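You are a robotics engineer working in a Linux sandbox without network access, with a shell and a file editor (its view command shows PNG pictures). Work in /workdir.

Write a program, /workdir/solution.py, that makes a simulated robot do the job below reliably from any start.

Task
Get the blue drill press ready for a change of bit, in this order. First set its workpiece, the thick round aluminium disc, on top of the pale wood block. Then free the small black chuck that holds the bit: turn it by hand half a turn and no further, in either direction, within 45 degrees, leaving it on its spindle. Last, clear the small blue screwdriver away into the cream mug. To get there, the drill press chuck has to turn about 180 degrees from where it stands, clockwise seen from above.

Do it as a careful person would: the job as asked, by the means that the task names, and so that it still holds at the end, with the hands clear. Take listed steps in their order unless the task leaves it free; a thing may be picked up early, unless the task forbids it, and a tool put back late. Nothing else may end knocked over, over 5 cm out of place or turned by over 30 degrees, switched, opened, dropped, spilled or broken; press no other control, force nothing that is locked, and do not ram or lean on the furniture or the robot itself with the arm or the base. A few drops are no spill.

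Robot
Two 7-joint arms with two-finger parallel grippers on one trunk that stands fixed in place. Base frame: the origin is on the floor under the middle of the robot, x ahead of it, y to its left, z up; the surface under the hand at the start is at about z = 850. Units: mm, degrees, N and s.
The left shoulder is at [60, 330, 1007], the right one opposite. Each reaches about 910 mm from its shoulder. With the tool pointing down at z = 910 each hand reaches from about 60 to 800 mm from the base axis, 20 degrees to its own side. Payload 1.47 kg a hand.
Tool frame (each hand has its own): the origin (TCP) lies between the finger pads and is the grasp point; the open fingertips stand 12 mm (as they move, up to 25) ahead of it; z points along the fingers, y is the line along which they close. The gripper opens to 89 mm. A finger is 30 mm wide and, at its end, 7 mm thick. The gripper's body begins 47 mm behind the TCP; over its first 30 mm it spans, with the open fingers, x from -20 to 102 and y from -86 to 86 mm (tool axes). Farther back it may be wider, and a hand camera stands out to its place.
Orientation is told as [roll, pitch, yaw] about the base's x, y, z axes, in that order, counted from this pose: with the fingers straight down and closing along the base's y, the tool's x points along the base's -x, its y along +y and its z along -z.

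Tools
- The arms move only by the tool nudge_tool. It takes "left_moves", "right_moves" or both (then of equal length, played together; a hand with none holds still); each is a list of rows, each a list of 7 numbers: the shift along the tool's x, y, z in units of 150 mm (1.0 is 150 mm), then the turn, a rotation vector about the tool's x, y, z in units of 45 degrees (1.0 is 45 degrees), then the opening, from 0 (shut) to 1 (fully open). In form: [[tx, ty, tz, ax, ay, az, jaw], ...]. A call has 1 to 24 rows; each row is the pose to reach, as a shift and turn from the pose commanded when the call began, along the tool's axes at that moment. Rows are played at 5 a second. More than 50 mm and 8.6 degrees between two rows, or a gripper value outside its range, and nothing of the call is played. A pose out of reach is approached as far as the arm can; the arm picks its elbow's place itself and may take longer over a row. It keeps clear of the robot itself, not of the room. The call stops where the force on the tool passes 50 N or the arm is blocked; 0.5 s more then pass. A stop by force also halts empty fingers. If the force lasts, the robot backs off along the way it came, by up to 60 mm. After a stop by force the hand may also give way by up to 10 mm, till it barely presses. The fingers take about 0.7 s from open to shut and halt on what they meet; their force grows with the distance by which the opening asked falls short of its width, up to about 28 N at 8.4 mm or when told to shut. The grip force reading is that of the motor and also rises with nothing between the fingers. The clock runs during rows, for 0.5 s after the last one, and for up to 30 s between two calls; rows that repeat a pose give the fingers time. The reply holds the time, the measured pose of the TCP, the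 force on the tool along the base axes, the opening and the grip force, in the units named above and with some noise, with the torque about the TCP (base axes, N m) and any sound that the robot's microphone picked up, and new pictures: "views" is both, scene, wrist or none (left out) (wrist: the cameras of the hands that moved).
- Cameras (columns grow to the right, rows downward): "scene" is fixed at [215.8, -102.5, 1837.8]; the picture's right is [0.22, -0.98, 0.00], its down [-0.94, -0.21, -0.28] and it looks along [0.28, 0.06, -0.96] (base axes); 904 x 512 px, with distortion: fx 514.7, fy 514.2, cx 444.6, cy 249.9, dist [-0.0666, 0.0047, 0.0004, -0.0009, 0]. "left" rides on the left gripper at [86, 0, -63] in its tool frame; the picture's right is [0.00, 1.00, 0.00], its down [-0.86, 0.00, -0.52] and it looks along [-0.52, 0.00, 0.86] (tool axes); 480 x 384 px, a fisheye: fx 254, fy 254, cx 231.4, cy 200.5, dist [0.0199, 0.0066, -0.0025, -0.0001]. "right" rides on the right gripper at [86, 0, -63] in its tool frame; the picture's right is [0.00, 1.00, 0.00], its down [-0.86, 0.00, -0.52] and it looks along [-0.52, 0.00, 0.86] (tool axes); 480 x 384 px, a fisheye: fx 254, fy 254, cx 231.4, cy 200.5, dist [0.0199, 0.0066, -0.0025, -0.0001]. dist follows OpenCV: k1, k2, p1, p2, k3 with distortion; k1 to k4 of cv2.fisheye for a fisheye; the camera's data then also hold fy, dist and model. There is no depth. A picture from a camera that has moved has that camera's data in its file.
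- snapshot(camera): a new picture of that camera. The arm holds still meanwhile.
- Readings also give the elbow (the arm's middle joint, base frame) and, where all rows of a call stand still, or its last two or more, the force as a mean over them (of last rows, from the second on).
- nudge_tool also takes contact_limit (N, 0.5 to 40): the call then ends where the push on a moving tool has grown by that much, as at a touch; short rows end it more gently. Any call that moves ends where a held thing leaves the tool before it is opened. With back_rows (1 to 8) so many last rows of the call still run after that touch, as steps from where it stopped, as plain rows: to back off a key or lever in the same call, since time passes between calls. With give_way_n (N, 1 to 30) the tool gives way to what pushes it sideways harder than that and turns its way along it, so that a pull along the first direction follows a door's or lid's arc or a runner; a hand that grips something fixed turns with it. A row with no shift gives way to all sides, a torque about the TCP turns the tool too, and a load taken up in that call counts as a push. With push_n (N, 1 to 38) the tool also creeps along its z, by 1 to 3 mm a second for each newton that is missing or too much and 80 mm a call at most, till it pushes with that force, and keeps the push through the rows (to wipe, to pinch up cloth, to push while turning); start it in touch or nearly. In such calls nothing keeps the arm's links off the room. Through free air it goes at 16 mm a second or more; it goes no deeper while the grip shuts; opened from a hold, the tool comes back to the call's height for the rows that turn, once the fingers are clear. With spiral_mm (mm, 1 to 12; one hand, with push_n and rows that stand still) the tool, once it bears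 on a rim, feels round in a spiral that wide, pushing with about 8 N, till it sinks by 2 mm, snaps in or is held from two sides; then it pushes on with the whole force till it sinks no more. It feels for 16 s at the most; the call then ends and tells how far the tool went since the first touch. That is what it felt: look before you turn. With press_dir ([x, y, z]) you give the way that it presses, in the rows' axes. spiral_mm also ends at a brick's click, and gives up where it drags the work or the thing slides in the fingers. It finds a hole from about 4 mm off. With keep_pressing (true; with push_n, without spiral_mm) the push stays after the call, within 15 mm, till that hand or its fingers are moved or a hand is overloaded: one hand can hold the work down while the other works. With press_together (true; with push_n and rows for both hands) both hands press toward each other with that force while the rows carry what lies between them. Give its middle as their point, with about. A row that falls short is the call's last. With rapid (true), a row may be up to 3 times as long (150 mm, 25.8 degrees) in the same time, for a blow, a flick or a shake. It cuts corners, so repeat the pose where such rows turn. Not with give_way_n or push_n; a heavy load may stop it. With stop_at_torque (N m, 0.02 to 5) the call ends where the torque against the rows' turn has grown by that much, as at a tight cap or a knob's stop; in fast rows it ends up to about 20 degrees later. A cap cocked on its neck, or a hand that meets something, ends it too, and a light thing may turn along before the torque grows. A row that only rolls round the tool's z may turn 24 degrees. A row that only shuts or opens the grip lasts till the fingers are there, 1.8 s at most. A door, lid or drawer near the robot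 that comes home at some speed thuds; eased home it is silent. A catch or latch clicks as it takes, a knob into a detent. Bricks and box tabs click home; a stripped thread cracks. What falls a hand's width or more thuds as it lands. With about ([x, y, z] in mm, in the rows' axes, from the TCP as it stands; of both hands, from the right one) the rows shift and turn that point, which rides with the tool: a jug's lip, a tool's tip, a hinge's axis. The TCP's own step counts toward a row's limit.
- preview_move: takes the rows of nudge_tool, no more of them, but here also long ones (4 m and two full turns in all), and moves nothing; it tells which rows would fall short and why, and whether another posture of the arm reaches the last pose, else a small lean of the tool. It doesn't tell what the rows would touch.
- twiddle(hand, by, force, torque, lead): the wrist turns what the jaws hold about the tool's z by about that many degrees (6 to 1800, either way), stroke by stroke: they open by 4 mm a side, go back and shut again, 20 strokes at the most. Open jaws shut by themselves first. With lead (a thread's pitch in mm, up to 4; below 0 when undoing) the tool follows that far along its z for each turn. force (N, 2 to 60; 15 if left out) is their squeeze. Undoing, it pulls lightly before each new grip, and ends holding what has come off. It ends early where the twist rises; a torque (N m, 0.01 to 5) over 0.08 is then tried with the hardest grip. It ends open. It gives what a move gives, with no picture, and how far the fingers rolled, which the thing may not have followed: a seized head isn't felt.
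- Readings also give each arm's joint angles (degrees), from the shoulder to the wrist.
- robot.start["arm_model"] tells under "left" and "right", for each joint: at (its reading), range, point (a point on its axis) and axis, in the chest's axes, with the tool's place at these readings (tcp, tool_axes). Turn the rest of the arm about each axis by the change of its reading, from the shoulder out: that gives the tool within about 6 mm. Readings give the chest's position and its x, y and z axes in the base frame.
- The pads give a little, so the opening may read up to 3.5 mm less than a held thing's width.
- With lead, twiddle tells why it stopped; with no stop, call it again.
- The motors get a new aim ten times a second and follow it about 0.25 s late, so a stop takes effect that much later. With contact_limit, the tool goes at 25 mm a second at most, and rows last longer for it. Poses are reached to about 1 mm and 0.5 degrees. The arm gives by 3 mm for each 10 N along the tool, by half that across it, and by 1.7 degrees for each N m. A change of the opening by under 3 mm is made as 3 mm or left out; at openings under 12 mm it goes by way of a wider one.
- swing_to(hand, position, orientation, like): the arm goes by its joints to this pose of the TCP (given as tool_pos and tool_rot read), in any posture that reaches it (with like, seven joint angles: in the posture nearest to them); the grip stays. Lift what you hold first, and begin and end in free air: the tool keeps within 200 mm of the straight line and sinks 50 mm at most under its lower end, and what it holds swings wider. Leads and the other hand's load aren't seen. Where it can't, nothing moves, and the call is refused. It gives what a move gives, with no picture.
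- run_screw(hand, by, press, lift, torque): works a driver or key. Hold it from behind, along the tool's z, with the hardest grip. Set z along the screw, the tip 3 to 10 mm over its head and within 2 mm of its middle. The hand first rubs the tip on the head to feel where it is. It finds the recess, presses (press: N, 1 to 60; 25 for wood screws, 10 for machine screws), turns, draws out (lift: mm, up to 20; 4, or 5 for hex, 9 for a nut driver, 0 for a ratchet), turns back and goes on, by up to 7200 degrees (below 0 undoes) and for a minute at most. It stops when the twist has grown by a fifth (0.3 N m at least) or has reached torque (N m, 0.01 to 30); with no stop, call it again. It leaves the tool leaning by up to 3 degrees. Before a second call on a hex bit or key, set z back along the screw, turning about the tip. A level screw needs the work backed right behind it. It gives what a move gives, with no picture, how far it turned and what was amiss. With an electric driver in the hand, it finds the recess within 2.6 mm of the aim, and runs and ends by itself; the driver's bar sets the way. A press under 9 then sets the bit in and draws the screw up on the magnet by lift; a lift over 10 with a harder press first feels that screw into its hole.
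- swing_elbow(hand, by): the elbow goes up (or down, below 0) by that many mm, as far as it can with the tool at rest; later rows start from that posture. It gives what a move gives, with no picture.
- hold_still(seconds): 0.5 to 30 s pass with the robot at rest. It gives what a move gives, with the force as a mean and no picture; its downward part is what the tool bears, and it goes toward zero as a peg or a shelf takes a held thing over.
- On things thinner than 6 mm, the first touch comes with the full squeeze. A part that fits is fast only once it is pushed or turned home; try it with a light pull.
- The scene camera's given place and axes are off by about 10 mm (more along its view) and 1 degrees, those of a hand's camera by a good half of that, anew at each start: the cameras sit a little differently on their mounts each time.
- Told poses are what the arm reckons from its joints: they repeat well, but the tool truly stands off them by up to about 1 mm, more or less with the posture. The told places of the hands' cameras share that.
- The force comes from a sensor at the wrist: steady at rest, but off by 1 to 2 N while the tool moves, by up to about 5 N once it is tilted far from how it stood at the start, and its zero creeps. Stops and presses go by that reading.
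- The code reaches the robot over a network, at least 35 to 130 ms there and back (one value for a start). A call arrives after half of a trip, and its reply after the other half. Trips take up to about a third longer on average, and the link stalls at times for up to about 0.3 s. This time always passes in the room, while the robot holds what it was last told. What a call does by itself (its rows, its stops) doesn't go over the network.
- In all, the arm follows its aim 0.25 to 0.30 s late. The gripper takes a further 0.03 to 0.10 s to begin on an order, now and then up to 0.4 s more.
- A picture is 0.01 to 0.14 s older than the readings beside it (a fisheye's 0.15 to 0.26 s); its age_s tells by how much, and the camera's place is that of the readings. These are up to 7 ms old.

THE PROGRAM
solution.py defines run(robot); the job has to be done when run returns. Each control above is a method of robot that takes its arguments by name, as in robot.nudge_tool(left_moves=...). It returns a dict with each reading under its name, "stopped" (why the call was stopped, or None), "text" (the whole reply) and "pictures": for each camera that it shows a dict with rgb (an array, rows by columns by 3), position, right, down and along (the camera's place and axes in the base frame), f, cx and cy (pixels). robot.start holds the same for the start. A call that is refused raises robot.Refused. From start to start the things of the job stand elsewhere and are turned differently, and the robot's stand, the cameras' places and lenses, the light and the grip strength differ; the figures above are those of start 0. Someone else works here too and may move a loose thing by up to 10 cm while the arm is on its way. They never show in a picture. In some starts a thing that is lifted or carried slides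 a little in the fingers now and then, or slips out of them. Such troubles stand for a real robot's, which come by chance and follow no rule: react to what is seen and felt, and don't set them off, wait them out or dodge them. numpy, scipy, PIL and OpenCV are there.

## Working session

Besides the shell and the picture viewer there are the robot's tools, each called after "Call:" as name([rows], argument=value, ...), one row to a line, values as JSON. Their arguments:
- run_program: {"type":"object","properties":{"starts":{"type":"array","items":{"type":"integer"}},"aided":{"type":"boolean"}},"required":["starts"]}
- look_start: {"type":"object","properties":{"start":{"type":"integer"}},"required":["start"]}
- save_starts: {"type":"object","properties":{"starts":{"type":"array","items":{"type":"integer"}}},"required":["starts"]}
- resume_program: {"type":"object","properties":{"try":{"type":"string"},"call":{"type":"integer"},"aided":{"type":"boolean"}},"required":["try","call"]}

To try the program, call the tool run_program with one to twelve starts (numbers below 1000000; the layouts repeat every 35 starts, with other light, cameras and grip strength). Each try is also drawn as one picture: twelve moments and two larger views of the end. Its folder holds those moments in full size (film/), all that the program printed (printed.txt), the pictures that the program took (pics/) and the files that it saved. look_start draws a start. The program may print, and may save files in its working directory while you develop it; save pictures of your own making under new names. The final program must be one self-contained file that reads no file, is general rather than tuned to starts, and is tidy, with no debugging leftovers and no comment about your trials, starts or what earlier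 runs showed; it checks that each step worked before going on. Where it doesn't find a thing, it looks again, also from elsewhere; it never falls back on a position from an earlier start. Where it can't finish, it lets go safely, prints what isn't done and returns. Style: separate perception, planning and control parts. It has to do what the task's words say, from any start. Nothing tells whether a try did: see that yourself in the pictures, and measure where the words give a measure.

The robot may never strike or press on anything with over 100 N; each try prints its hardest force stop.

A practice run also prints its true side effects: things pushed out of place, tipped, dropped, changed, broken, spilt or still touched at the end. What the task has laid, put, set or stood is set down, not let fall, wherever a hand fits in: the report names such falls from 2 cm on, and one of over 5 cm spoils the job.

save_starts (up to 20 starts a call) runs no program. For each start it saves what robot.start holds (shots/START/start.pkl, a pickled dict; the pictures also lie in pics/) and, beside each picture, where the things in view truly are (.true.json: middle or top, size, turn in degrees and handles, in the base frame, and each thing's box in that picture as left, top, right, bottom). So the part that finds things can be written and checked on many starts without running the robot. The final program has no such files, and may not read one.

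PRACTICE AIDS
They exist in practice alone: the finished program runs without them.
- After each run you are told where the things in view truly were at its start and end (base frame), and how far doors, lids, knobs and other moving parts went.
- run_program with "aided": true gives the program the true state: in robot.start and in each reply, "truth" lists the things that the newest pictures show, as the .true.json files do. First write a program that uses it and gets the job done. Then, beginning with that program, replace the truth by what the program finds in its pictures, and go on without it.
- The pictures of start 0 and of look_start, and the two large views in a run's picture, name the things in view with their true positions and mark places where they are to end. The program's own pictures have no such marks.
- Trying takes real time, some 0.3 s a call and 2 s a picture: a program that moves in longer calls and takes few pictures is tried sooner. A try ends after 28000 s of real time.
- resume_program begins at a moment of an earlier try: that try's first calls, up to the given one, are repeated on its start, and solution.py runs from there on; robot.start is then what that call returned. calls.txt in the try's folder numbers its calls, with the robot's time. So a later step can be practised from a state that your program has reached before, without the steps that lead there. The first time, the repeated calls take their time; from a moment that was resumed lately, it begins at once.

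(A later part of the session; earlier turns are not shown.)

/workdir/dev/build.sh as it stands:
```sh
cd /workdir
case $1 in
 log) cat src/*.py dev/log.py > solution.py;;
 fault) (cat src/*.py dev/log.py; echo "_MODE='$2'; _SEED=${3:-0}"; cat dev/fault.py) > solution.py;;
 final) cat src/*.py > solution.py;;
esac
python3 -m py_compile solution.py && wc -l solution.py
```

```bash
cd /workdir && cat dev/fault.py dev/log.py dev/feas.py dev/rp.py dev/calls.py dev/su.py
```

```text
# ---------------- development only: self-made faults ----------------
_R=[]
def _rng(self):
    if not _R: _R.append(np.random.default_rng(int(abs(sum(_JOB[0].body.robot.start['left_joint angles']))*1000)+_SEED))
    return _R[0]
_gleam0=chamfer_gleam
def chamfer_gleam(d,v):
    g=_gleam0(d,v); print(f'  gleam {g:.2f}'); return g
if 'flip' in _MODE:
    _fd0=Job.disc_is_face_down; _md0=Job.move_disc
    def disc_is_face_down(self):
        r=_fd0(self); print('  face down',r); return r or self.turnovers==0
    def move_disc(self):
        if self.turnovers==0: self.disc_was_lost=True
        _md0(self)
    Job.disc_is_face_down,Job.move_disc=disc_is_face_down,move_disc
if 'short' in _MODE:
    _dp0=disc_picks
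    def disc_picks(d,room,cramped=False):
        v=[v for v in _dp0(d,room,True) if v.kind[2]==12 and v.kind[0]>50] ; return v
    _dg0=disc_grip
    def disc_grip(tilt,spin=0,short=0): return _dg0(tilt,spin,12)
    def disc_picks(d,room,cramped=False): return [v for v in _dp0(d,room,True) if v.kind[0]>50]
_DROPS={n:_MODE.split().count('drop_'+n) for n in('disc','screwdriver')}
_glide0=Body.glide; _ODO={}
def glide(self,hand,poses,step=20.0,angle=6.0,touch=None,twist=None):
    J=_JOB[0]; h=J.held
    if h and h.hand==hand and _DROPS[h.name] and step>2:
        if h.name not in _ODO: _ODO[h.name]=_rng(self).uniform(5,330 if h.name=='disc' else 400)
        P=sampled([self.aim(hand),*poses],step,angle); prev=self.aim(hand)
        for i,p in enumerate(P):
            _ODO[h.name]-=norm(p[:3,3]-prev[:3,3]); prev=p
            if _ODO[h.name]<0:
                _glide0(self,hand,P[:i+1],step+1,angle+1); del _ODO[h.name]; _DROPS[h.name]-=1
                print('  FAULT drop',h.name,len(_LOG),((self.pose(hand)@h.hold)[:3,3]-J.scene.press.position).round())
                k=_rng(self).normal(0,1,6)*(.06,.06,.06,.08,.08,.08); w=(WIDTHS[h.name]+5)/FULL_OPENING
                self._call('nudge_tool',**{hand+'_moves':[[*(k*.5).tolist(),w],[*k.tolist(),w],[*k.tolist(),w],[*k.tolist(),w]]})
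                self._call('nudge_tool',**{hand+'_moves':[[0]*7]*2}); self.aims[hand]=self.pose(hand)
                return 'left the tool'
    return _glide0(self,hand,poses,step,angle,touch,twist)
Body.glide=glide
if 'stop' in _MODE:
    Job.turn_chuck=Job.stow_driver=Job.review=lambda self:None
if 'nodisc' in _MODE:
    Job.move_disc=Job.turn_chuck=lambda self:None
if 'rim' in _MODE:
    _md1=Job.move_disc; _DONE=[]
    def move_disc(self):
        if not _DONE: rim(self); _DONE.append(1)
        _md1(self)
    def rim(self):
        R=_rng(self.body); self.find('disc')
        if not self.held: self.take('disc',disc_picks,functools.partial(self.bench_places,'disc'))
        def turnovers(d): return self.planner.plans(self.room('disc'),disc_turnovers(d))
        V=self.bench_places('disc',self.held.hold); P=self.planner.plans(self.room(),[V[i] for i in R.permutation(len(V))[:200]],[self.held.hand])
        for i in R.permutation(len(P))[:40]:
            if turnovers(DISC.at(P[i].visit.spot@self.held.hold)): self.place([P[i].visit]); break
        else: raise Trouble('harness')
        P=turnovers(self.scene.things['disc']); plan=self.enter([P[i] for i in R.permutation(len(P))]); hand=plan.hand; way=self.approach(plan,'disc').way_out
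        roll=way.poses[:6]; self.grip(plan,'disc',roll[0],roll[0]@plan.visit.kind[0]); self.advance(hand,roll[1:-1],step=10,angle=5); self.set_down(roll[-1],way.opening)
        self.body.set_jaw(hand,88); self.way_back[hand]=retreat(self.body.aim(hand)); self.back_out()
        d=self.scene.things.pop('disc'); print('  FAULT rim',len(_LOG),d.position.round(),d.pose[:3,2].round(2))
        self.scene.lost['disc']=d.position*(1,1,0)+EZ*BENCH_Z+R.normal(0,35,3)*(1,1,0)
    Job.move_disc=move_disc

# ---------------- development only ----------------
import pickle as _pickle, sys as _sys, time as _time
_LOG=[]
def _stack(n=2):
    f=_sys._getframe(n); st=[]
    while f and len(st)<10: st.append(f.f_code.co_name); f=f.f_back
    return st
_call0=Body._call
def _call(self,control,**a):
    r=_call0(self,control,**a); st=_stack(); J=_JOB[0]
    pics={k:{**{x:y for x,y in v.items() if x!='rgb'},'png':cv2.imencode('.png',v['rgb'])[1]} for k,v in (r.get('pictures') or {}).items()} if control=='snapshot' else {}
    _LOG.append(dict(control=control,args=a,stack=st,pics=pics,held=J.held and (J.held.hand,J.held.name,J.held.hold.copy()),things={k:v.pose.copy() for k,v in J.scene.things.items()},lost=dict(J.scene.lost),
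        press=J.scene.press and J.scene.press.pose,r={k:v for k,v in self.readings.items() if k not in('pictures','arm_model')}))
    if r.get('stopped') and 'set_down' not in st[:3] and 'left the tool' not in r['stopped']: print('  stop',len(_LOG),st[1:4],r['stopped'][:90])
    return r
Body._call=_call
_UP=[]
_update0=Scene.update
def _update(self,views,target=None):
    before=dict(self.things); lost=set(self.lost); _update0(self,views,target); st=_stack()
    _UP.append(dict(i=len(_LOG),target=target,stack=st,n=len(views),before={k:v.pose for k,v in before.items()},after={k:v.pose for k,v in self.things.items()},lost=(lost,set(self.lost)),stowed=self.driver_stowed))
    if 'take_stock' in st: return
    for k,v in self.things.items():
        if k in before and norm(v.position-before[k].position)>6: print('  moved',len(_LOG),k,(v.position-before[k].position).round())
        elif k in lost and k not in self.lost: print('  found',len(_LOG),k,v.position.round())
    if set(self.lost)-lost: print('  lost',len(_LOG),set(self.lost)-lost,st[0])
Scene.update=_update
_enter0=Job.enter
def _enter(self,plans):
    if _stack()[0]=='carry': print('  swing carry')
    return _enter0(self,plans)
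Job.enter=_enter
_JOB=[]
def run(robot):
    job=Job(robot); _JOB.append(job)
    try: job.run()
    finally:
        sc=job.scene
        _pickle.dump(dict(start=dict(robot.start),log=_LOG,up=_UP,cameras={k:(c.mount,c.bench) for k,c in sc.cameras.items()},clutter=sc.clutter and (sc.clutter.corner,sc.clutter.gaps.astype(np.float16))),open('log.pkl','wb'))
        print(f"calls {len(_LOG)} cpu {_time.process_time():.0f} turned {job.turned:.0f}")
# planning feasibility for things at random other places: feas.py what count seed runs...
from lib import *; import time,cv2
np.set_printoptions(precision=0,suppress=True,linewidth=220)
S=load('99')
class Robot: pass
def job_of(r,step='move_disc'):
    L=pickle.load(open('runs/'+r+'/log.pkl','rb')); rb=Robot(); rb.start=L['start']; J=S.Job(rb); sc=J.scene
    l=[l for l in L['log'] if step in l['stack']][0]; J.body.readings.update(l['r']); sc.press=S.PRESS.at(l['press'])
    sc.things={k:S.SHAPES[k].at(p) for k,p in l['things'].items()}
    sc.clutter=S.Clutter.__new__(S.Clutter); sc.clutter.corner,sc.clutter.gaps=L['clutter'][0],L['clutter'][1].astype(float)
    return J
def pts(name):
    if name=='disc': return np.array([(26*np.cos(a),26*np.sin(a),z) for a in np.arange(16)*np.pi/8 for z in(-7,10)]+[(0,0,0)])
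    if name=='screwdriver': return np.array([(x,y*(5.5 if x<35 else 1.5),0) for x in np.linspace(-34,85,20) for y in(-1,1)])
    if name=='block': return np.array([(x,y,20) for x in np.linspace(-80,80,17) for y in(-30,0,30)])
    if name=='mug': return np.array([(39*np.cos(a),39*np.sin(a),z) for a in np.arange(16)*np.pi/8 for z in(10,30,90)]+[(75,0,30)])
def settle(J,name,pose):
    sc=J.scene; base={'disc':12,'screwdriver':5.5}.get(name,0); xy=pose[:2,3]; level=0
    if name in('disc','screwdriver'):
        for t,h in((sc.press,35),(sc.things['block'],43)):
            if t.distance(np.array([[*xy,875.]]))[0]<-3: level=h
    pose=pose.copy(); pose[2,3]=850+level+base
    room=S.Room(sc.others(name),sc.clutter,0)
    rel=pose[:3,3]-sc.press.position
    if rel[0]<-330 or rel[0]>110: return None
    return pose if room.distance(S.moved(pose,pts(name))).min()>0.5 else None
def plans_for(J,what):
    sc=J.scene
    if what in('disc','path','block'):
        for cramped in(False,True):
            if p:=J.choose('disc',S.disc_picks(sc.things['disc'],J.room('disc'),cramped),lambda hold:S.disc_places(sc.things['block'],hold)): return p
        return p
    p=J.choose('screwdriver',S.driver_picks(sc.things['screwdriver'],J.room('screwdriver')),lambda hold:S.driver_places(sc.things['mug'],hold))
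    if not p and J.planner.plans(J.room('screwdriver'),S.driver_picks(sc.things['screwdriver'],J.room('screwdriver'),True)): return 'cramped'
    return p
if __name__=='__main__':
    what,count,seed=sys.argv[1],int(sys.argv[2]),int(sys.argv[3]); R=np.random.default_rng(seed); tot=bad=cr=0; fails=[]
    for r in sys.argv[4:]:
        r=os.path.basename(r); J=job_of(r,'move_disc' if what in('disc','path','block') else 'stow_driver'); sc=J.scene; T=dict(sc.things)
        name={'path':'disc','dpath':'screwdriver'}.get(what,what); n=0
        while n<count:
            sc.things=dict(T); a=R.uniform(0,6.3); d=np.array([np.cos(a),np.sin(a),0])
            if what=='path': P=S.shifted(T['disc'].pose,(T['block'].position-T['disc'].position)*R.uniform(0,1)+d*R.uniform(0,70))
            elif what=='dpath': P=S.upright(T[name].position+(T['mug'].position-T[name].position)*R.uniform(0,1)+d*R.uniform(0,70),R.uniform(0,360))
            else: P=S.shifted(T[name].pose,d*R.uniform(30,100))
            P=settle(J,name,P)
            if P is None: continue
            n+=1; tot+=1; sc.things[name]=T[name].at(P); p=plans_for(J,what)
            if p=='cramped': cr+=1
            elif not p:
                bad+=1; print(r,what,'rel',P[:3,3]-sc.press.position,round(S.yaw_of(P)),'press',sc.press.position[:2],'gaps',{k.name[:5]:round(k.distance(S.moved(P,pts(name)),99.).min()) for k in sc.others(name)},'cl',round(sc.clutter.distance(S.moved(P,pts(name))).min()),flush=True); fails.append((r,name,P))
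    print(what,'total',tot,'bad',bad,'cramped',cr); pickle.dump(fails,open(f'out/fails_{what}.pkl','wb'))
from per import *
def scene_of(L):
    b=body_of(L['start']); sc=S.Scene(b); b.fresh_pictures={}
    for k,(m,be) in L['cameras'].items(): sc.cameras[k].mount,sc.cameras[k].bench=m,be
    sc.press=S.PRESS.at(L['log'][-1]['press'])
    if L['clutter']: sc.clutter=S.Clutter.__new__(S.Clutter); sc.clutter.corner,sc.clutter.gaps=L['clutter'][0],L['clutter'][1].astype(float)
    return b,sc
def view_at(L,b,sc,i):
    l=L['log'][i-1]; b.readings.update(l['r']); (c,p),=l['pics'].items(); b.fresh_pictures={c:pic(p)}; b.at_rest=True; h=l['held']
    return sc.view(c,S.moved_balls(b.pose(h[0])@h[2],S.FILLING[h[1]]) if h else S.NO_LOAD)
def update_views(L,b,sc,u):
    I=[i+1 for i,l in enumerate(L['log'][:u['i']]) if l['pics']][-u['n']:]
    V=[view_at(L,b,sc,i) for i in I]; sc.things={k:S.SHAPES[k].at(p) for k,p in u['before'].items()}; sc.lost={k:None for k in u['lost'][0]}
    return V
def log(r): return pickle.load(open('runs/'+r+'/log.pkl','rb'))
from rp import *
L=log(sys.argv[1]); b,sc=scene_of(L); a,z=int(sys.argv[2]),int(sys.argv[3])
for i in range(a,z+1):
    l=L['log'][i-1]; b.readings.update(l['r']); h=[k[:-6] for k in l['args'] if k.endswith('_moves')] or [l['args'].get('hand')]; h=h[0]
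    if not h: print(i,l['control'],l['args']); continue
    P=b.pose(h); print(i,l['control'][:5],l['stack'][1:4],h[0],P[:3,3]-sc.press.position,'tilt %.0f cam %+.1f yaw %.0f'%(np.degrees(np.arccos(-P[2,2])),P[2,0],np.degrees(np.arctan2(P[1,2],P[0,2]))),'open',l['r'][h+'_opening'],'F',np.array(l['r'][h+'_force']),(l['r'].get('stopped') or '')[:70],f"t{l['r']['time']:.0f}")
from rp import *
# shows updates: run:call:thing ...
ims=[]
for a in sys.argv[1:]:
    r,i,n=a.split(':'); L=log(r); b,sc=scene_of(L); u=[u for u in L['up'] if u['i']==int(i)][0]; V=update_views(L,b,sc,u); O=sc.others(n)
    T=[S.SHAPES[n].at(p[n]) for p in (u['before'],u['after']) if n in p]
    print(a,[(t.position,(s:=S.sighting(t,V,O)).points,round(float(s.match),2),s.thing.position) for t in T],[(round(float(e)),t.position) for e,t in S.search_shifts(T[0],V,O)[:3]])
    row=[]
    for v in V[-2:]:
        F=v.image; g=F[...,0]-(F[...,1]+F[...,2])/3; im=np.nan_to_num(np.exp(np.dstack([g+F[...,1],g,g+F[...,2]]))-6,nan=60).clip(0,255).astype(np.uint8)
        c=v.project(T[-1].position); h=float(np.clip(90/v.pixel_size(T[-1].position),45,200)); k=200/h
        im=cv2.warpAffine(im,np.array([[k,0,200-k*c[0]],[0,k,200-k*c[1]]]),(400,400),flags=cv2.INTER_CUBIC)
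        for t,col in zip(T,((255,0,0),(0,255,0))):
            for q in v.project(S.outline(v,t,[t]+O)[0]): cv2.circle(im,tuple(np.round(((q-c)*k+200)*8).astype(int)),6,col,-1,cv2.LINE_AA,3)
        row.append(im)
    while len(row)<2: row.append(row[0]*0)
    ims.append(np.concatenate(row,1))
if len(ims)%2: ims.append(ims[0]*0)
cv2.imwrite('out/a.png',np.concatenate([np.concatenate(ims[i:i+2],1) for i in range(0,len(ims),2)])[...,::-1])
```

```bash
cd /workdir && bash dev/build.sh log
```

```text
2032 solution.py
```

Call:
run_program(starts=[47,48,49,50,51,52])

```text
start 47: the program ran to its end; ended at 256 s after 165 calls; force stops 0; side effects: none; picture: runs/021_start47/film.png
truly, at the start (base frame, mm): aluminium paperweight middle [840.0, -80.0, 897.0], turned 90.0 degrees; wood block middle [598.0, -210.0, 871.0], turned 149.0 degrees; drill press chuck middle [840.0, -80.0, 1002.0], turned to 0.0 degrees (shut 0.0, open 360.0); trimmer screwdriver middle [536.0, -39.0, 856.0], turned 10.0 degrees; mug middle [667.0, 262.0, 897.0], turned 92.0 degrees; pliers middle [557.0, 282.0, 858.0], turned 95.0 degrees
truly, at the end (base frame, mm): aluminium paperweight middle [598.0, -211.0, 905.0], turned 40.0 degrees; wood block middle [598.0, -210.0, 871.0], turned 149.0 degrees; drill press chuck middle [840.0, -80.0, 1002.0], turned to 166.0 degrees (shut 0.0, open 360.0); trimmer screwdriver middle [666.0, 241.0, 907.0], turned 117.0 degrees; mug middle [667.0, 262.0, 897.0], turned 92.0 degrees
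truly, parts that move: drill press chuck turns from 0 (shut) to 360 (open) degrees: 0 at the start, -14.7 to 166 on the way, 166 at the end; drill press power switch turns from -24 (shut) to 24 (open) degrees: -24 at the start, -24 to -24 on the way, -24 at the end; drill press feed handle slides from 0 (shut) to 52 (open) mm: -0 at the start, -0 to -0 on the way, -0 at the end; hot air stand heat knob turns from 65 (shut) to 205 (open) degrees: 65 at the start, 65 to 65 on the way, 65 at the end; hot air stand power switch turns from -24 (shut) to 24 (open) degrees: -24 at the start, -24 to -24 on the way, -24 at the end
Done.
calls 165 cpu 34 turned 180

start 48: the program ran to its end; ended at 251 s after 165 calls; force stops 0; side effects: none; picture: runs/021_start48/film.png
truly, at the start (base frame, mm): aluminium paperweight middle [740.0, -80.0, 897.0], turned 90.0 degrees; wood block middle [451.0, -34.0, 871.0], turned 18.0 degrees; drill press chuck middle [740.0, -80.0, 1002.0], turned to 0.0 degrees (shut 0.0, open 360.0); trimmer screwdriver middle [622.0, 29.0, 856.0], turned -85.0 degrees; mug middle [605.0, 269.0, 897.0], turned 45.0 degrees; drill press power switch middle [688.0, -80.0, 1142.0], turned to -24.0 degrees (shut -24.0, open 24.0); drill press feed handle middle [702.0, -110.0, 1060.0], slid to -0.0 (shut 0.0, open 52.0); pliers middle [458.0, 282.0, 858.0], turned 95.0 degrees
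truly, at the end (base frame, mm): aluminium paperweight middle [453.0, -36.0, 905.0], turned 70.0 degrees; wood block middle [451.0, -34.0, 871.0], turned 18.0 degrees; drill press chuck middle [740.0, -80.0, 1002.0], turned to 180.0 degrees (shut 0.0, open 360.0); trimmer screwdriver middle [593.0, 256.0, 906.0], turned -136.0 degrees; mug middle [605.0, 269.0, 897.0], turned 45.0 degrees; duster middle [452.0, 753.0, 851.0], its own corners [[520.0, 678.0, 851.0], [514.0, 826.0, 852.0], [387.0, 825.0, 851.0], [393.0, 677.0, 851.0]], 100% lying open
truly, parts that move: drill press chuck turns from 0 (shut) to 360 (open) degrees: 0 at the start, 0 to 180 on the way, 180 at the end; drill press power switch turns from -24 (shut) to 24 (open) degrees: -24 at the start, -24 to -24 on the way, -24 at the end; drill press feed handle slides from 0 (shut) to 52 (open) mm: -0 at the start, -0 to -0 on the way, -0 at the end; hot air stand heat knob turns from 65 (shut) to 205 (open) degrees: 65 at the start, 65 to 65 on the way, 65 at the end; hot air stand power switch turns from -24 (shut) to 24 (open) degrees: -24 at the start, -24 to -24 on the way, -24 at the end
Done.
calls 165 cpu 30 turned 180

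start 49: the program ran to its end; ended at 251 s after 161 calls; force stops 0; side effects: none; picture: runs/021_start49/film.png
truly, at the start (base frame, mm): aluminium paperweight middle [690.0, -130.0, 897.0], turned 90.0 degrees; wood block middle [434.0, -265.0, 871.0], turned -70.0 degrees; drill press chuck middle [690.0, -130.0, 1002.0], turned to 0.0 degrees (shut 0.0, open 360.0); trimmer screwdriver middle [414.0, -80.0, 856.0], turned -143.0 degrees; mug middle [556.0, 259.0, 897.0], turned -61.0 degrees; drill press power switch middle [639.0, -130.0, 1142.0], turned to -24.0 degrees (shut -24.0, open 24.0); drill press feed handle middle [652.0, -159.0, 1060.0], slid to -0.0 (shut 0.0, open 52.0); pliers middle [407.0, 232.0, 858.0], turned 95.0 degrees
truly, at the end (base frame, mm): aluminium paperweight middle [433.0, -263.0, 905.0], turned 40.0 degrees; wood block middle [434.0, -265.0, 871.0], turned -70.0 degrees; drill press chuck middle [690.0, -130.0, 1002.0], turned to 190.2 degrees (shut 0.0, open 360.0); trimmer screwdriver middle [543.0, 278.0, 907.0], turned -113.0 degrees; mug middle [556.0, 259.0, 897.0], turned -61.0 degrees; duster middle [401.0, 703.0, 851.0], its own corners [[470.0, 628.0, 851.0], [464.0, 776.0, 852.0], [336.0, 775.0, 851.0], [343.0, 627.0, 851.0]], 100% lying open
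truly, parts that move: drill press chuck turns from 0 (shut) to 360 (open) degrees: 0 at the start, 0 to 190.2 on the way, 190.2 at the end; drill press power switch turns from -24 (shut) to 24 (open) degrees: -24 at the start, -24 to -24 on the way, -24 at the end; drill press feed handle slides from 0 (shut) to 52 (open) mm: -0 at the start, -0 to -0 on the way, -0 at the end; hot air stand heat knob turns from 65 (shut) to 205 (open) degrees: 65 at the start, 65 to 65 on the way, 65 at the end; soldering station heat knob turns from 65 (shut) to 205 (open) degrees: 65 at the start, 65 to 65 on the way, 65 at the end; hot air stand power switch turns from -24 (shut) to 24 (open) degrees: -24 at the start, -24 to -24 on the way, -24 at the end
Done.
calls 161 cpu 32 turned 180

start 50: the program ran to its end; ended at 268 s after 170 calls; force stops 0; side effects: none; picture: runs/021_start50/film.png
truly, at the start (base frame, mm): aluminium paperweight middle [740.0, 20.0, 897.0], turned 90.0 degrees; wood block middle [483.0, -40.0, 871.0], turned -179.0 degrees; drill press chuck middle [740.0, 20.0, 1002.0], turned to 0.0 degrees (shut 0.0, open 360.0); trimmer screwdriver middle [593.0, -14.0, 856.0], turned 91.0 degrees; mug middle [514.0, 146.0, 897.0], turned -56.0 degrees; drill press power switch middle [688.0, 20.0, 1142.0], turned to -24.0 degrees (shut -24.0, open 24.0); drill press feed handle middle [702.0, -10.0, 1060.0], slid to -0.0 (shut 0.0, open 52.0)
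truly, at the end (base frame, mm): aluminium paperweight middle [485.0, -40.0, 905.0], turned 61.0 degrees; wood block middle [483.0, -40.0, 871.0], turned -179.0 degrees; drill press chuck middle [740.0, 20.0, 1002.0], turned to 166.2 degrees (shut 0.0, open 360.0); trimmer screwdriver middle [504.0, 161.0, 917.0], turned 125.0 degrees; mug middle [514.0, 146.0, 897.0], turned -56.0 degrees
truly, parts that move: drill press chuck turns from 0 (shut) to 360 (open) degrees: 0 at the start, -15.9 to 166.2 on the way, 166.2 at the end; drill press power switch turns from -24 (shut) to 24 (open) degrees: -24 at the start, -24 to -24 on the way, -24 at the end; drill press feed handle slides from 0 (shut) to 52 (open) mm: -0 at the start, -0 to -0 on the way, -0 at the end; hot air stand power switch turns from -24 (shut) to 24 (open) degrees: -24 at the start, -24 to -24 on the way, -24 at the end; hot air stand heat knob turns from 65 (shut) to 205 (open) degrees: 65 at the start, 65 to 65 on the way, 65 at the end
Done.
calls 170 cpu 28 turned 180

start 51: the program ran to its end; ended at 239 s after 158 calls; force stops 0; side effects: none; picture: runs/021_start51/film.png
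truly, at the start (base frame, mm): aluminium paperweight middle [640.0, -180.0, 897.0], turned 90.0 degrees; wood block middle [445.0, -281.0, 871.0], turned -168.0 degrees; drill press chuck middle [640.0, -180.0, 1002.0], turned to 0.0 degrees (shut 0.0, open 360.0); trimmer screwdriver middle [487.0, -124.0, 856.0], turned -47.0 degrees; mug middle [497.0, 161.0, 897.0], turned -152.0 degrees; drill press power switch middle [589.0, -180.0, 1142.0], turned to -24.0 degrees (shut -24.0, open 24.0); drill press feed handle middle [602.0, -209.0, 1060.0], slid to -0.0 (shut 0.0, open 52.0); pliers middle [357.0, 182.0, 858.0], turned 95.0 degrees; jack adapter middle [529.0, 45.0, 854.0], turned 127.0 degrees; wire offcut middle [401.0, 281.0, 852.0], turned -105.0 degrees
truly, at the end (base frame, mm): aluminium paperweight middle [446.0, -283.0, 905.0], turned 50.0 degrees; wood block middle [445.0, -281.0, 871.0], turned -168.0 degrees; drill press chuck middle [640.0, -180.0, 1002.0], turned to 190.3 degrees (shut 0.0, open 360.0); trimmer screwdriver middle [514.0, 169.0, 906.0], turned -180.0 degrees; mug middle [497.0, 161.0, 897.0], turned -152.0 degrees; duster middle [351.0, 653.0, 851.0], its own corners [[420.0, 578.0, 851.0], [414.0, 726.0, 852.0], [286.0, 725.0, 851.0], [293.0, 577.0, 851.0]], 100% lying open; board holder middle [500.0, 660.0, 877.0], turned -90.0 degrees; soldering iron cord middle [489.0, 499.0, 858.0]
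truly, parts that move: drill press chuck turns from 0 (shut) to 360 (open) degrees: 0 at the start, 0 to 190.3 on the way, 190.3 at the end; drill press power switch turns from -24 (shut) to 24 (open) degrees: -24 at the start, -24 to -24 on the way, -24 at the end; drill press feed handle slides from 0 (shut) to 52 (open) mm: -0 at the start, -0 to -0 on the way, -0 at the end; hot air stand heat knob turns from 65 (shut) to 205 (open) degrees: 65 at the start, 65 to 65 on the way, 65 at the end; hot air stand power switch turns from -24 (shut) to 24 (open) degrees: -24 at the start, -24 to -24 on the way, -24 at the end; soldering station heat knob turns from 65 (shut) to 205 (open) degrees: 65 at the start, 65 to 65 on the way, 65 at the end
Done.
calls 158 cpu 32 turned 180

start 52: the program ran to its end; ended at 252 s after 161 calls; force stops 0; side effects: none; picture: runs/021_start52/film.png
truly, at the start (base frame, mm): aluminium paperweight middle [740.0, -80.0, 897.0], turned 90.0 degrees; wood block middle [555.0, -286.0, 871.0], turned 26.0 degrees; drill press chuck middle [740.0, -80.0, 1002.0], turned to 0.0 degrees (shut 0.0, open 360.0); trimmer screwdriver middle [421.0, 8.0, 856.0], turned -68.0 degrees; mug middle [584.0, 326.0, 897.0], turned 170.0 degrees; drill press power switch middle [688.0, -80.0, 1142.0], turned to -24.0 degrees (shut -24.0, open 24.0); drill press feed handle middle [702.0, -110.0, 1060.0], slid to -0.0 (shut 0.0, open 52.0); pliers middle [458.0, 282.0, 858.0], turned 95.0 degrees
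truly, at the end (base frame, mm): aluminium paperweight middle [556.0, -288.0, 905.0], turned 60.0 degrees; wood block middle [555.0, -286.0, 871.0], turned 26.0 degrees; drill press chuck middle [740.0, -80.0, 1002.0], turned to 180.3 degrees (shut 0.0, open 360.0); trimmer screwdriver middle [605.0, 323.0, 907.0], turned -137.0 degrees; mug middle [584.0, 326.0, 897.0], turned 170.0 degrees; duster middle [452.0, 753.0, 851.0], its own corners [[520.0, 678.0, 851.0], [514.0, 826.0, 852.0], [387.0, 825.0, 851.0], [393.0, 677.0, 851.0]], 100% lying open
truly, parts that move: drill press chuck turns from 0 (shut) to 360 (open) degrees: 0 at the start, -0.2 to 180.3 on the way, 180.3 at the end; drill press power switch turns from -24 (shut) to 24 (open) degrees: -24 at the start, -24 to -24 on the way, -24 at the end; drill press feed handle slides from 0 (shut) to 52 (open) mm: -0 at the start, -0 to -0 on the way, -0 at the end; hot air stand heat knob turns from 65 (shut) to 205 (open) degrees: 65 at the start, 65 to 65 on the way, 65 at the end; hot air stand power switch turns from -24 (shut) to 24 (open) degrees: -24 at the start, -24 to -24 on the way, -24 at the end
Done.
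calls 161 cpu 30 turned 180
```

View /workdir/runs/021_start50/film.png

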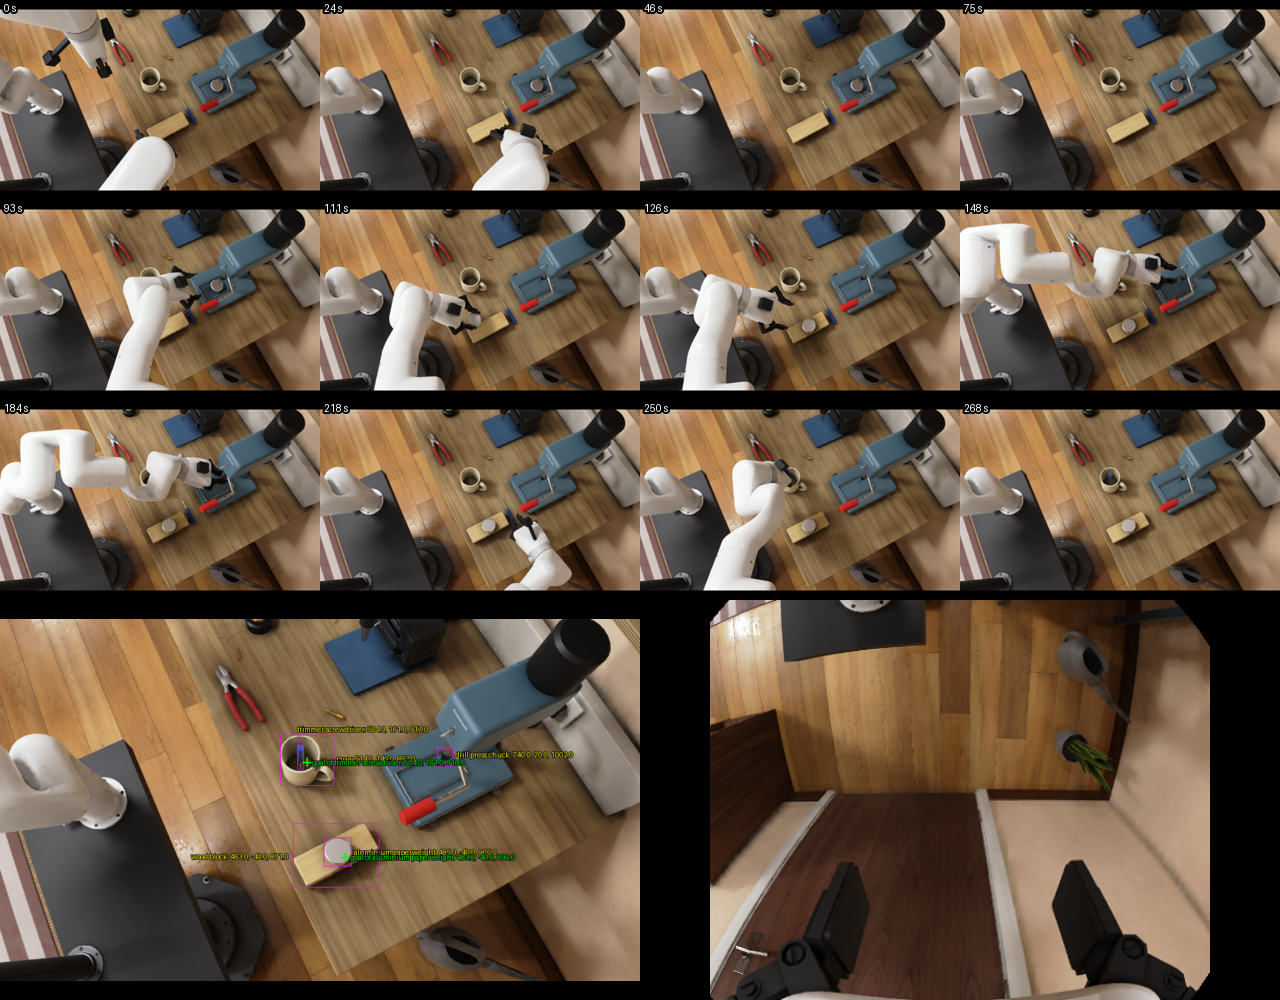

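```bash
cd /workdir && bash dev/build.sh fault "nodisc drop_screwdriver" 1
```

```text
2098 solution.py
```

Call:
run_program(starts=[0,3,7,12,20,26])

```text
start 0: the program ran to its end; ended at 186 s after 119 calls; force stops 0; side effects: none; picture: runs/022_start0/film.png
truly, at the start (base frame, mm): aluminium paperweight middle [690.0, -130.0, 897.0], turned 90.0 degrees; wood block middle [406.0, -131.0, 871.0], turned 162.0 degrees; drill press chuck middle [690.0, -130.0, 1002.0], turned to 0.0 degrees (shut 0.0, open 360.0); trimmer screwdriver middle [547.0, -237.0, 856.0], turned -29.0 degrees; mug middle [544.0, 200.0, 897.0], turned 97.0 degrees; drill press power switch middle [639.0, -130.0, 1142.0], turned to -24.0 degrees (shut -24.0, open 24.0); pliers middle [407.0, 232.0, 858.0], turned 95.0 degrees; drill press feed handle middle [652.0, -159.0, 1060.0], slid to -0.0 (shut 0.0, open 52.0); jack adapter middle [579.0, 95.0, 854.0], turned 127.0 degrees; brass tip cleaner middle [530.0, 390.0, 870.0], turned 90.0 degrees
truly, at the end (base frame, mm): aluminium paperweight middle [690.0, -130.0, 897.0], turned 90.0 degrees; wood block middle [406.0, -131.0, 871.0], turned 162.0 degrees; drill press chuck middle [690.0, -130.0, 1002.0], turned to 0.0 degrees (shut 0.0, open 360.0); trimmer screwdriver middle [548.0, 178.0, 907.0], turned 174.0 degrees; mug middle [544.0, 200.0, 897.0], turned 97.0 degrees; duster middle [401.0, 703.0, 851.0], its own corners [[470.0, 628.0, 851.0], [464.0, 776.0, 852.0], [336.0, 775.0, 851.0], [343.0, 627.0, 851.0]], 100% lying open
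truly, parts that move: drill press chuck turns from 0 (shut) to 360 (open) degrees: 0 at the start, 0 to 0 on the way, 0 at the end; drill press power switch turns from -24 (shut) to 24 (open) degrees: -24 at the start, -24 to -24 on the way, -24 at the end; drill press feed handle slides from 0 (shut) to 52 (open) mm: -0 at the start, -0 to -0 on the way, -0 at the end; soldering station heat knob turns from 65 (shut) to 205 (open) degrees: 65 at the start, 65 to 65 on the way, 65 at the end; hot air stand heat knob turns from 65 (shut) to 205 (open) degrees: 65 at the start, 65 to 65 on the way, 65 at the end; hot air stand power switch turns from -24 (shut) to 24 (open) degrees: -24 at the start, -24 to -24 on the way, -24 at the end
  FAULT drop screwdriver 65 [-196.  -97.   31.]
stow_driver: the screwdriver slipped out
  found 78 screwdriver [ 493. -221.  856.]
Done.
calls 119 cpu 34 turned 0

start 3: the program ran to its end; ended at 433 s after 264 calls; force stops 0; side effects: none; picture: runs/022_start3/film.png
truly, at the start (base frame, mm): aluminium paperweight middle [640.0, -130.0, 897.0], turned 90.0 degrees; wood block middle [444.0, -334.0, 871.0], turned 120.0 degrees; drill press chuck middle [640.0, -130.0, 1002.0], turned to 0.0 degrees (shut 0.0, open 360.0); trimmer screwdriver middle [481.0, -147.0, 856.0], turned -145.0 degrees; mug middle [506.0, 262.0, 897.0], turned 155.0 degrees; drill press power switch middle [588.0, -130.0, 1142.0], turned to -24.0 degrees (shut -24.0, open 24.0); drill press feed handle middle [602.0, -160.0, 1060.0], slid to -0.0 (shut 0.0, open 52.0); pliers middle [358.0, 232.0, 858.0], turned 95.0 degrees; jack adapter middle [529.0, 95.0, 854.0], turned 127.0 degrees; wire offcut middle [401.0, 330.0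, 852.0], turned -105.0 degrees
truly, at the end (base frame, mm): aluminium paperweight middle [640.0, -130.0, 897.0], turned 90.0 degrees; wood block middle [444.0, -334.0, 871.0], turned 120.0 degrees; drill press chuck middle [640.0, -130.0, 1002.0], turned to 0.0 degrees (shut 0.0, open 360.0); trimmer screwdriver middle [437.0, 88.0, 856.0], turned -121.0 degrees; mug middle [506.0, 262.0, 897.0], turned 155.0 degrees; duster middle [352.0, 703.0, 851.0], its own corners [[420.0, 628.0, 851.0], [414.0, 776.0, 852.0], [287.0, 775.0, 851.0], [293.0, 627.0, 851.0]], 100% lying open; soldering iron cord middle [489.0, 549.0, 858.0]; board holder middle [500.0, 710.0, 877.0], turned -90.0 degrees
truly, parts that move: drill press chuck turns from 0 (shut) to 360 (open) degrees: 0 at the start, 0 to 0 on the way, 0 at the end; drill press power switch turns from -24 (shut) to 24 (open) degrees: -24 at the start, -24 to -24 on the way, -24 at the end; drill press feed handle slides from 0 (shut) to 52 (open) mm: -0 at the start, -0 to -0 on the way, -0 at the end; hot air stand heat knob turns from 65 (shut) to 205 (open) degrees: 65 at the start, 65 to 65 on the way, 65 at the end; hot air stand power switch turns from -24 (shut) to 24 (open) degrees: -24 at the start, -24 to -24 on the way, -24 at the end; soldering station heat knob turns from 65 (shut) to 205 (open) degrees: 65 at the start, 65 to 65 on the way, 65 at the end
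  FAULT drop screwdriver 69 [-178.  265.   95.]
stow_driver: the screwdriver slipped out
  found 73 screwdriver [404. 189. 856.]
stow_driver: the screwdriver found no support
  found 116 mug [521. 256. 850.]
stow_driver: the screwdriver found no support
  found 133 mug [522. 256. 850.]
stow_driver: the screwdriver found no support
  found 150 mug [522. 256. 850.]
stow_driver: the screwdriver found no support
  found 167 mug [522. 256. 850.]
stow_driver: the screwdriver found no support
  found 184 mug [522. 257. 850.]
stow_driver: the screwdriver found no support
  found 201 mug [521. 257. 850.]
stow_driver: the screwdriver found no support
  found 218 mug [521. 256. 850.]
stow_driver: the screwdriver found no support
  found 235 mug [522. 256. 850.]
stow_driver: the screwdriver found no support
  found 254 mug [523. 254. 850.]
Not done: put the screwdriver into the mug; check that all still holds
calls 264 cpu 57 turned 0

start 7: the program ran to its end; ended at 139 s after 86 calls; force stops 0; side effects: none; picture: runs/022_start7/film.png
truly, at the start (base frame, mm): aluminium paperweight middle [640.0, -180.0, 897.0], turned 90.0 degrees; wood block middle [350.0, -337.0, 871.0], turned -175.0 degrees; drill press chuck middle [640.0, -180.0, 1002.0], turned to 0.0 degrees (shut 0.0, open 360.0); trimmer screwdriver middle [458.0, 16.0, 856.0], turned 116.0 degrees; mug middle [485.0, 151.0, 897.0], turned 162.0 degrees; drill press power switch middle [589.0, -180.0, 1142.0], turned to -24.0 degrees (shut -24.0, open 24.0); drill press feed handle middle [602.0, -209.0, 1060.0], slid to -0.0 (shut 0.0, open 52.0); pliers middle [357.0, 182.0, 858.0], turned 95.0 degrees; jack adapter middle [529.0, 45.0, 854.0], turned 127.0 degrees
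truly, at the end (base frame, mm): aluminium paperweight middle [640.0, -180.0, 897.0], turned 90.0 degrees; wood block middle [350.0, -337.0, 871.0], turned -175.0 degrees; drill press chuck middle [640.0, -180.0, 1002.0], turned to 0.0 degrees (shut 0.0, open 360.0); trimmer screwdriver middle [497.0, 149.0, 907.0], turned -104.0 degrees; mug middle [485.0, 151.0, 897.0], turned 162.0 degrees; duster middle [351.0, 653.0, 851.0], its own corners [[420.0, 578.0, 851.0], [414.0, 726.0, 852.0], [286.0, 725.0, 851.0], [293.0, 577.0, 851.0]], 100% lying open; board holder middle [500.0, 660.0, 877.0], turned -90.0 degrees; soldering iron cord middle [489.0, 499.0, 858.0]
truly, parts that move: drill press chuck turns from 0 (shut) to 360 (open) degrees: 0 at the start, 0 to 0 on the way, 0 at the end; drill press power switch turns from -24 (shut) to 24 (open) degrees: -24 at the start, -24 to -24 on the way, -24 at the end; drill press feed handle slides from 0 (shut) to 52 (open) mm: -0 at the start, -0 to -0 on the way, -0 at the end; hot air stand heat knob turns from 65 (shut) to 205 (open) degrees: 65 at the start, 65 to 65 on the way, 65 at the end; hot air stand power switch turns from -24 (shut) to 24 (open) degrees: -24 at the start, -24 to -24 on the way, -24 at the end; soldering station heat knob turns from 65 (shut) to 205 (open) degrees: 65 at the start, 65 to 65 on the way, 65 at the end
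  FAULT drop screwdriver 76 [-113.  326.  176.]
stow_driver: the screwdriver slipped out
Done.
calls 86 cpu 24 turned 0

start 12: the program ran to its end; ended at 184 s after 118 calls; force stops 0; side effects: none; picture: runs/022_start12/film.png
truly, at the start (base frame, mm): aluminium paperweight middle [840.0, -80.0, 897.0], turned 90.0 degrees; wood block middle [598.0, -210.0, 871.0], turned 149.0 degrees; drill press chuck middle [840.0, -80.0, 1002.0], turned to 0.0 degrees (shut 0.0, open 360.0); trimmer screwdriver middle [536.0, -39.0, 856.0], turned 10.0 degrees; mug middle [667.0, 262.0, 897.0], turned 92.0 degrees; pliers middle [557.0, 282.0, 858.0], turned 95.0 degrees
truly, at the end (base frame, mm): aluminium paperweight middle [840.0, -80.0, 897.0], turned 90.0 degrees; wood block middle [598.0, -210.0, 871.0], turned 149.0 degrees; drill press chuck middle [840.0, -80.0, 1002.0], turned to 0.0 degrees (shut 0.0, open 360.0); trimmer screwdriver middle [665.0, 242.0, 907.0], turned 112.0 degrees; mug middle [667.0, 262.0, 897.0], turned 92.0 degrees
truly, parts that move: drill press chuck turns from 0 (shut) to 360 (open) degrees: 0 at the start, 0 to 0 on the way, 0 at the end; drill press power switch turns from -24 (shut) to 24 (open) degrees: -24 at the start, -24 to -24 on the way, -24 at the end; drill press feed handle slides from 0 (shut) to 52 (open) mm: -0 at the start, -0 to -0 on the way, -0 at the end; hot air stand heat knob turns from 65 (shut) to 205 (open) degrees: 65 at the start, 65 to 65 on the way, 65 at the end; hot air stand power switch turns from -24 (shut) to 24 (open) degrees: -24 at the start, -24 to -24 on the way, -24 at the end
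  FAULT drop screwdriver 68 [-332.   97.   93.]
stow_driver: the screwdriver slipped out
  found 77 screwdriver [484.  24. 856.]
Done.
calls 118 cpu 44 turned 0

start 20: the program ran to its end; ended at 201 s after 125 calls; force stops 0; side effects: none; picture: runs/022_start20/film.png
truly, at the start (base frame, mm): aluminium paperweight middle [790.0, -30.0, 897.0], turned 90.0 degrees; wood block middle [708.0, -168.0, 871.0], turned -19.0 degrees; drill press chuck middle [790.0, -30.0, 1002.0], turned to 0.0 degrees (shut 0.0, open 360.0); trimmer screwdriver middle [675.0, 76.0, 856.0], turned 116.0 degrees; mug middle [662.0, 288.0, 897.0], turned -172.0 degrees; drill press power switch middle [738.0, -30.0, 1142.0], turned to -24.0 degrees (shut -24.0, open 24.0); drill press feed handle middle [752.0, -59.0, 1060.0], slid to -0.0 (shut 0.0, open 52.0); pliers middle [507.0, 332.0, 858.0], turned 95.0 degrees
truly, at the end (base frame, mm): aluminium paperweight middle [790.0, -30.0, 897.0], turned 90.0 degrees; wood block middle [708.0, -168.0, 871.0], turned -19.0 degrees; drill press chuck middle [790.0, -30.0, 1002.0], turned to 0.0 degrees (shut 0.0, open 360.0); trimmer screwdriver middle [677.0, 287.0, 907.0], turned 111.0 degrees; mug middle [662.0, 288.0, 897.0], turned -172.0 degrees
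truly, parts that move: drill press chuck turns from 0 (shut) to 360 (open) degrees: 0 at the start, 0 to 0 on the way, 0 at the end; drill press power switch turns from -24 (shut) to 24 (open) degrees: -24 at the start, -24 to -24 on the way, -24 at the end; drill press feed handle slides from 0 (shut) to 52 (open) mm: -0 at the start, -0 to -0 on the way, -0 at the end; hot air stand heat knob turns from 65 (shut) to 205 (open) degrees: 65 at the start, 65 to 65 on the way, 65 at the end; hot air stand power switch turns from -24 (shut) to 24 (open) degrees: -24 at the start, -24 to -24 on the way, -24 at the end
  FAULT drop screwdriver 72 [-190.   90.   30.]
stow_driver: the screwdriver slipped out
  found 84 screwdriver [592.  56. 856.]
  moved 99 screwdriver [-2.  6.  0.]
Done.
calls 125 cpu 48 turned 0

start 26: the program ran to its end; ended at 488 s after 280 calls; force stops 0; side effects: none; picture: runs/022_start26/film.png
truly, at the start (base frame, mm): aluminium paperweight middle [690.0, -130.0, 897.0], turned 90.0 degrees; wood block middle [631.0, -326.0, 871.0], turned -10.0 degrees; drill press chuck middle [690.0, -130.0, 1002.0], turned to 0.0 degrees (shut 0.0, open 360.0); trimmer screwdriver middle [543.0, -111.0, 856.0], turned -168.0 degrees; mug middle [642.0, -3.0, 899.0], turned 0.0 degrees; drill press power switch middle [639.0, -130.0, 1142.0], turned to -24.0 degrees (shut -24.0, open 24.0); drill press feed handle middle [652.0, -159.0, 1060.0], slid to -0.0 (shut 0.0, open 52.0); pliers middle [407.0, 232.0, 858.0], turned 95.0 degrees; jack adapter middle [579.0, 95.0, 854.0], turned 127.0 degrees
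truly, at the end (base frame, mm): aluminium paperweight middle [690.0, -130.0, 897.0], turned 90.0 degrees; wood block middle [631.0, -326.0, 871.0], turned -10.0 degrees; drill press chuck middle [690.0, -130.0, 1002.0], turned to 0.0 degrees (shut 0.0, open 360.0); trimmer screwdriver middle [440.0, -226.0, 856.0], turned 89.0 degrees; mug middle [642.0, -3.0, 899.0], turned 0.0 degrees; duster middle [401.0, 703.0, 851.0], its own corners [[470.0, 628.0, 851.0], [464.0, 776.0, 852.0], [336.0, 775.0, 851.0], [343.0, 627.0, 851.0]], 100% lying open
truly, parts that move: drill press chuck turns from 0 (shut) to 360 (open) degrees: 0 at the start, 0 to 0 on the way, 0 at the end; drill press power switch turns from -24 (shut) to 24 (open) degrees: -24 at the start, -24 to -24 on the way, -24 at the end; drill press feed handle slides from 0 (shut) to 52 (open) mm: -0 at the start, -0 to -0 on the way, -0 at the end; soldering station heat knob turns from 65 (shut) to 205 (open) degrees: 65 at the start, 65 to 65 on the way, 65 at the end; hot air stand heat knob turns from 65 (shut) to 205 (open) degrees: 65 at the start, 65 to 65 on the way, 65 at the end; hot air stand power switch turns from -24 (shut) to 24 (open) degrees: -24 at the start, -24 to -24 on the way, -24 at the end
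  FAULT drop screwdriver 67 [-118.  110.  149.]
stow_driver: the screwdriver slipped out
  found 71 screwdriver [567. -53. 856.]
stow_driver: the screwdriver found no support
  found 133 mug [626.  -2. 850.]
stow_driver: the screwdriver found no support
  found 150 mug [626.  -1. 850.]
stow_driver: the screwdriver found no support
  found 167 mug [626.  -2. 850.]
stow_driver: the screwdriver found no support
  found 184 mug [626.  -1. 850.]
stow_driver: the screwdriver found no support
  found 201 mug [626.  -1. 850.]
stow_driver: the screwdriver found no support
  found 218 mug [626.  -2. 850.]
stow_driver: the screwdriver found no support
  found 235 mug [626.  -2. 850.]
stow_driver: the screwdriver found no support
  found 252 mug [626.  -1. 850.]
stow_driver: the screwdriver found no support
  found 270 mug [625.  -3. 850.]
Not done: put the screwdriver into the mug; check that all still holds
calls 280 cpu 93 turned 0
```

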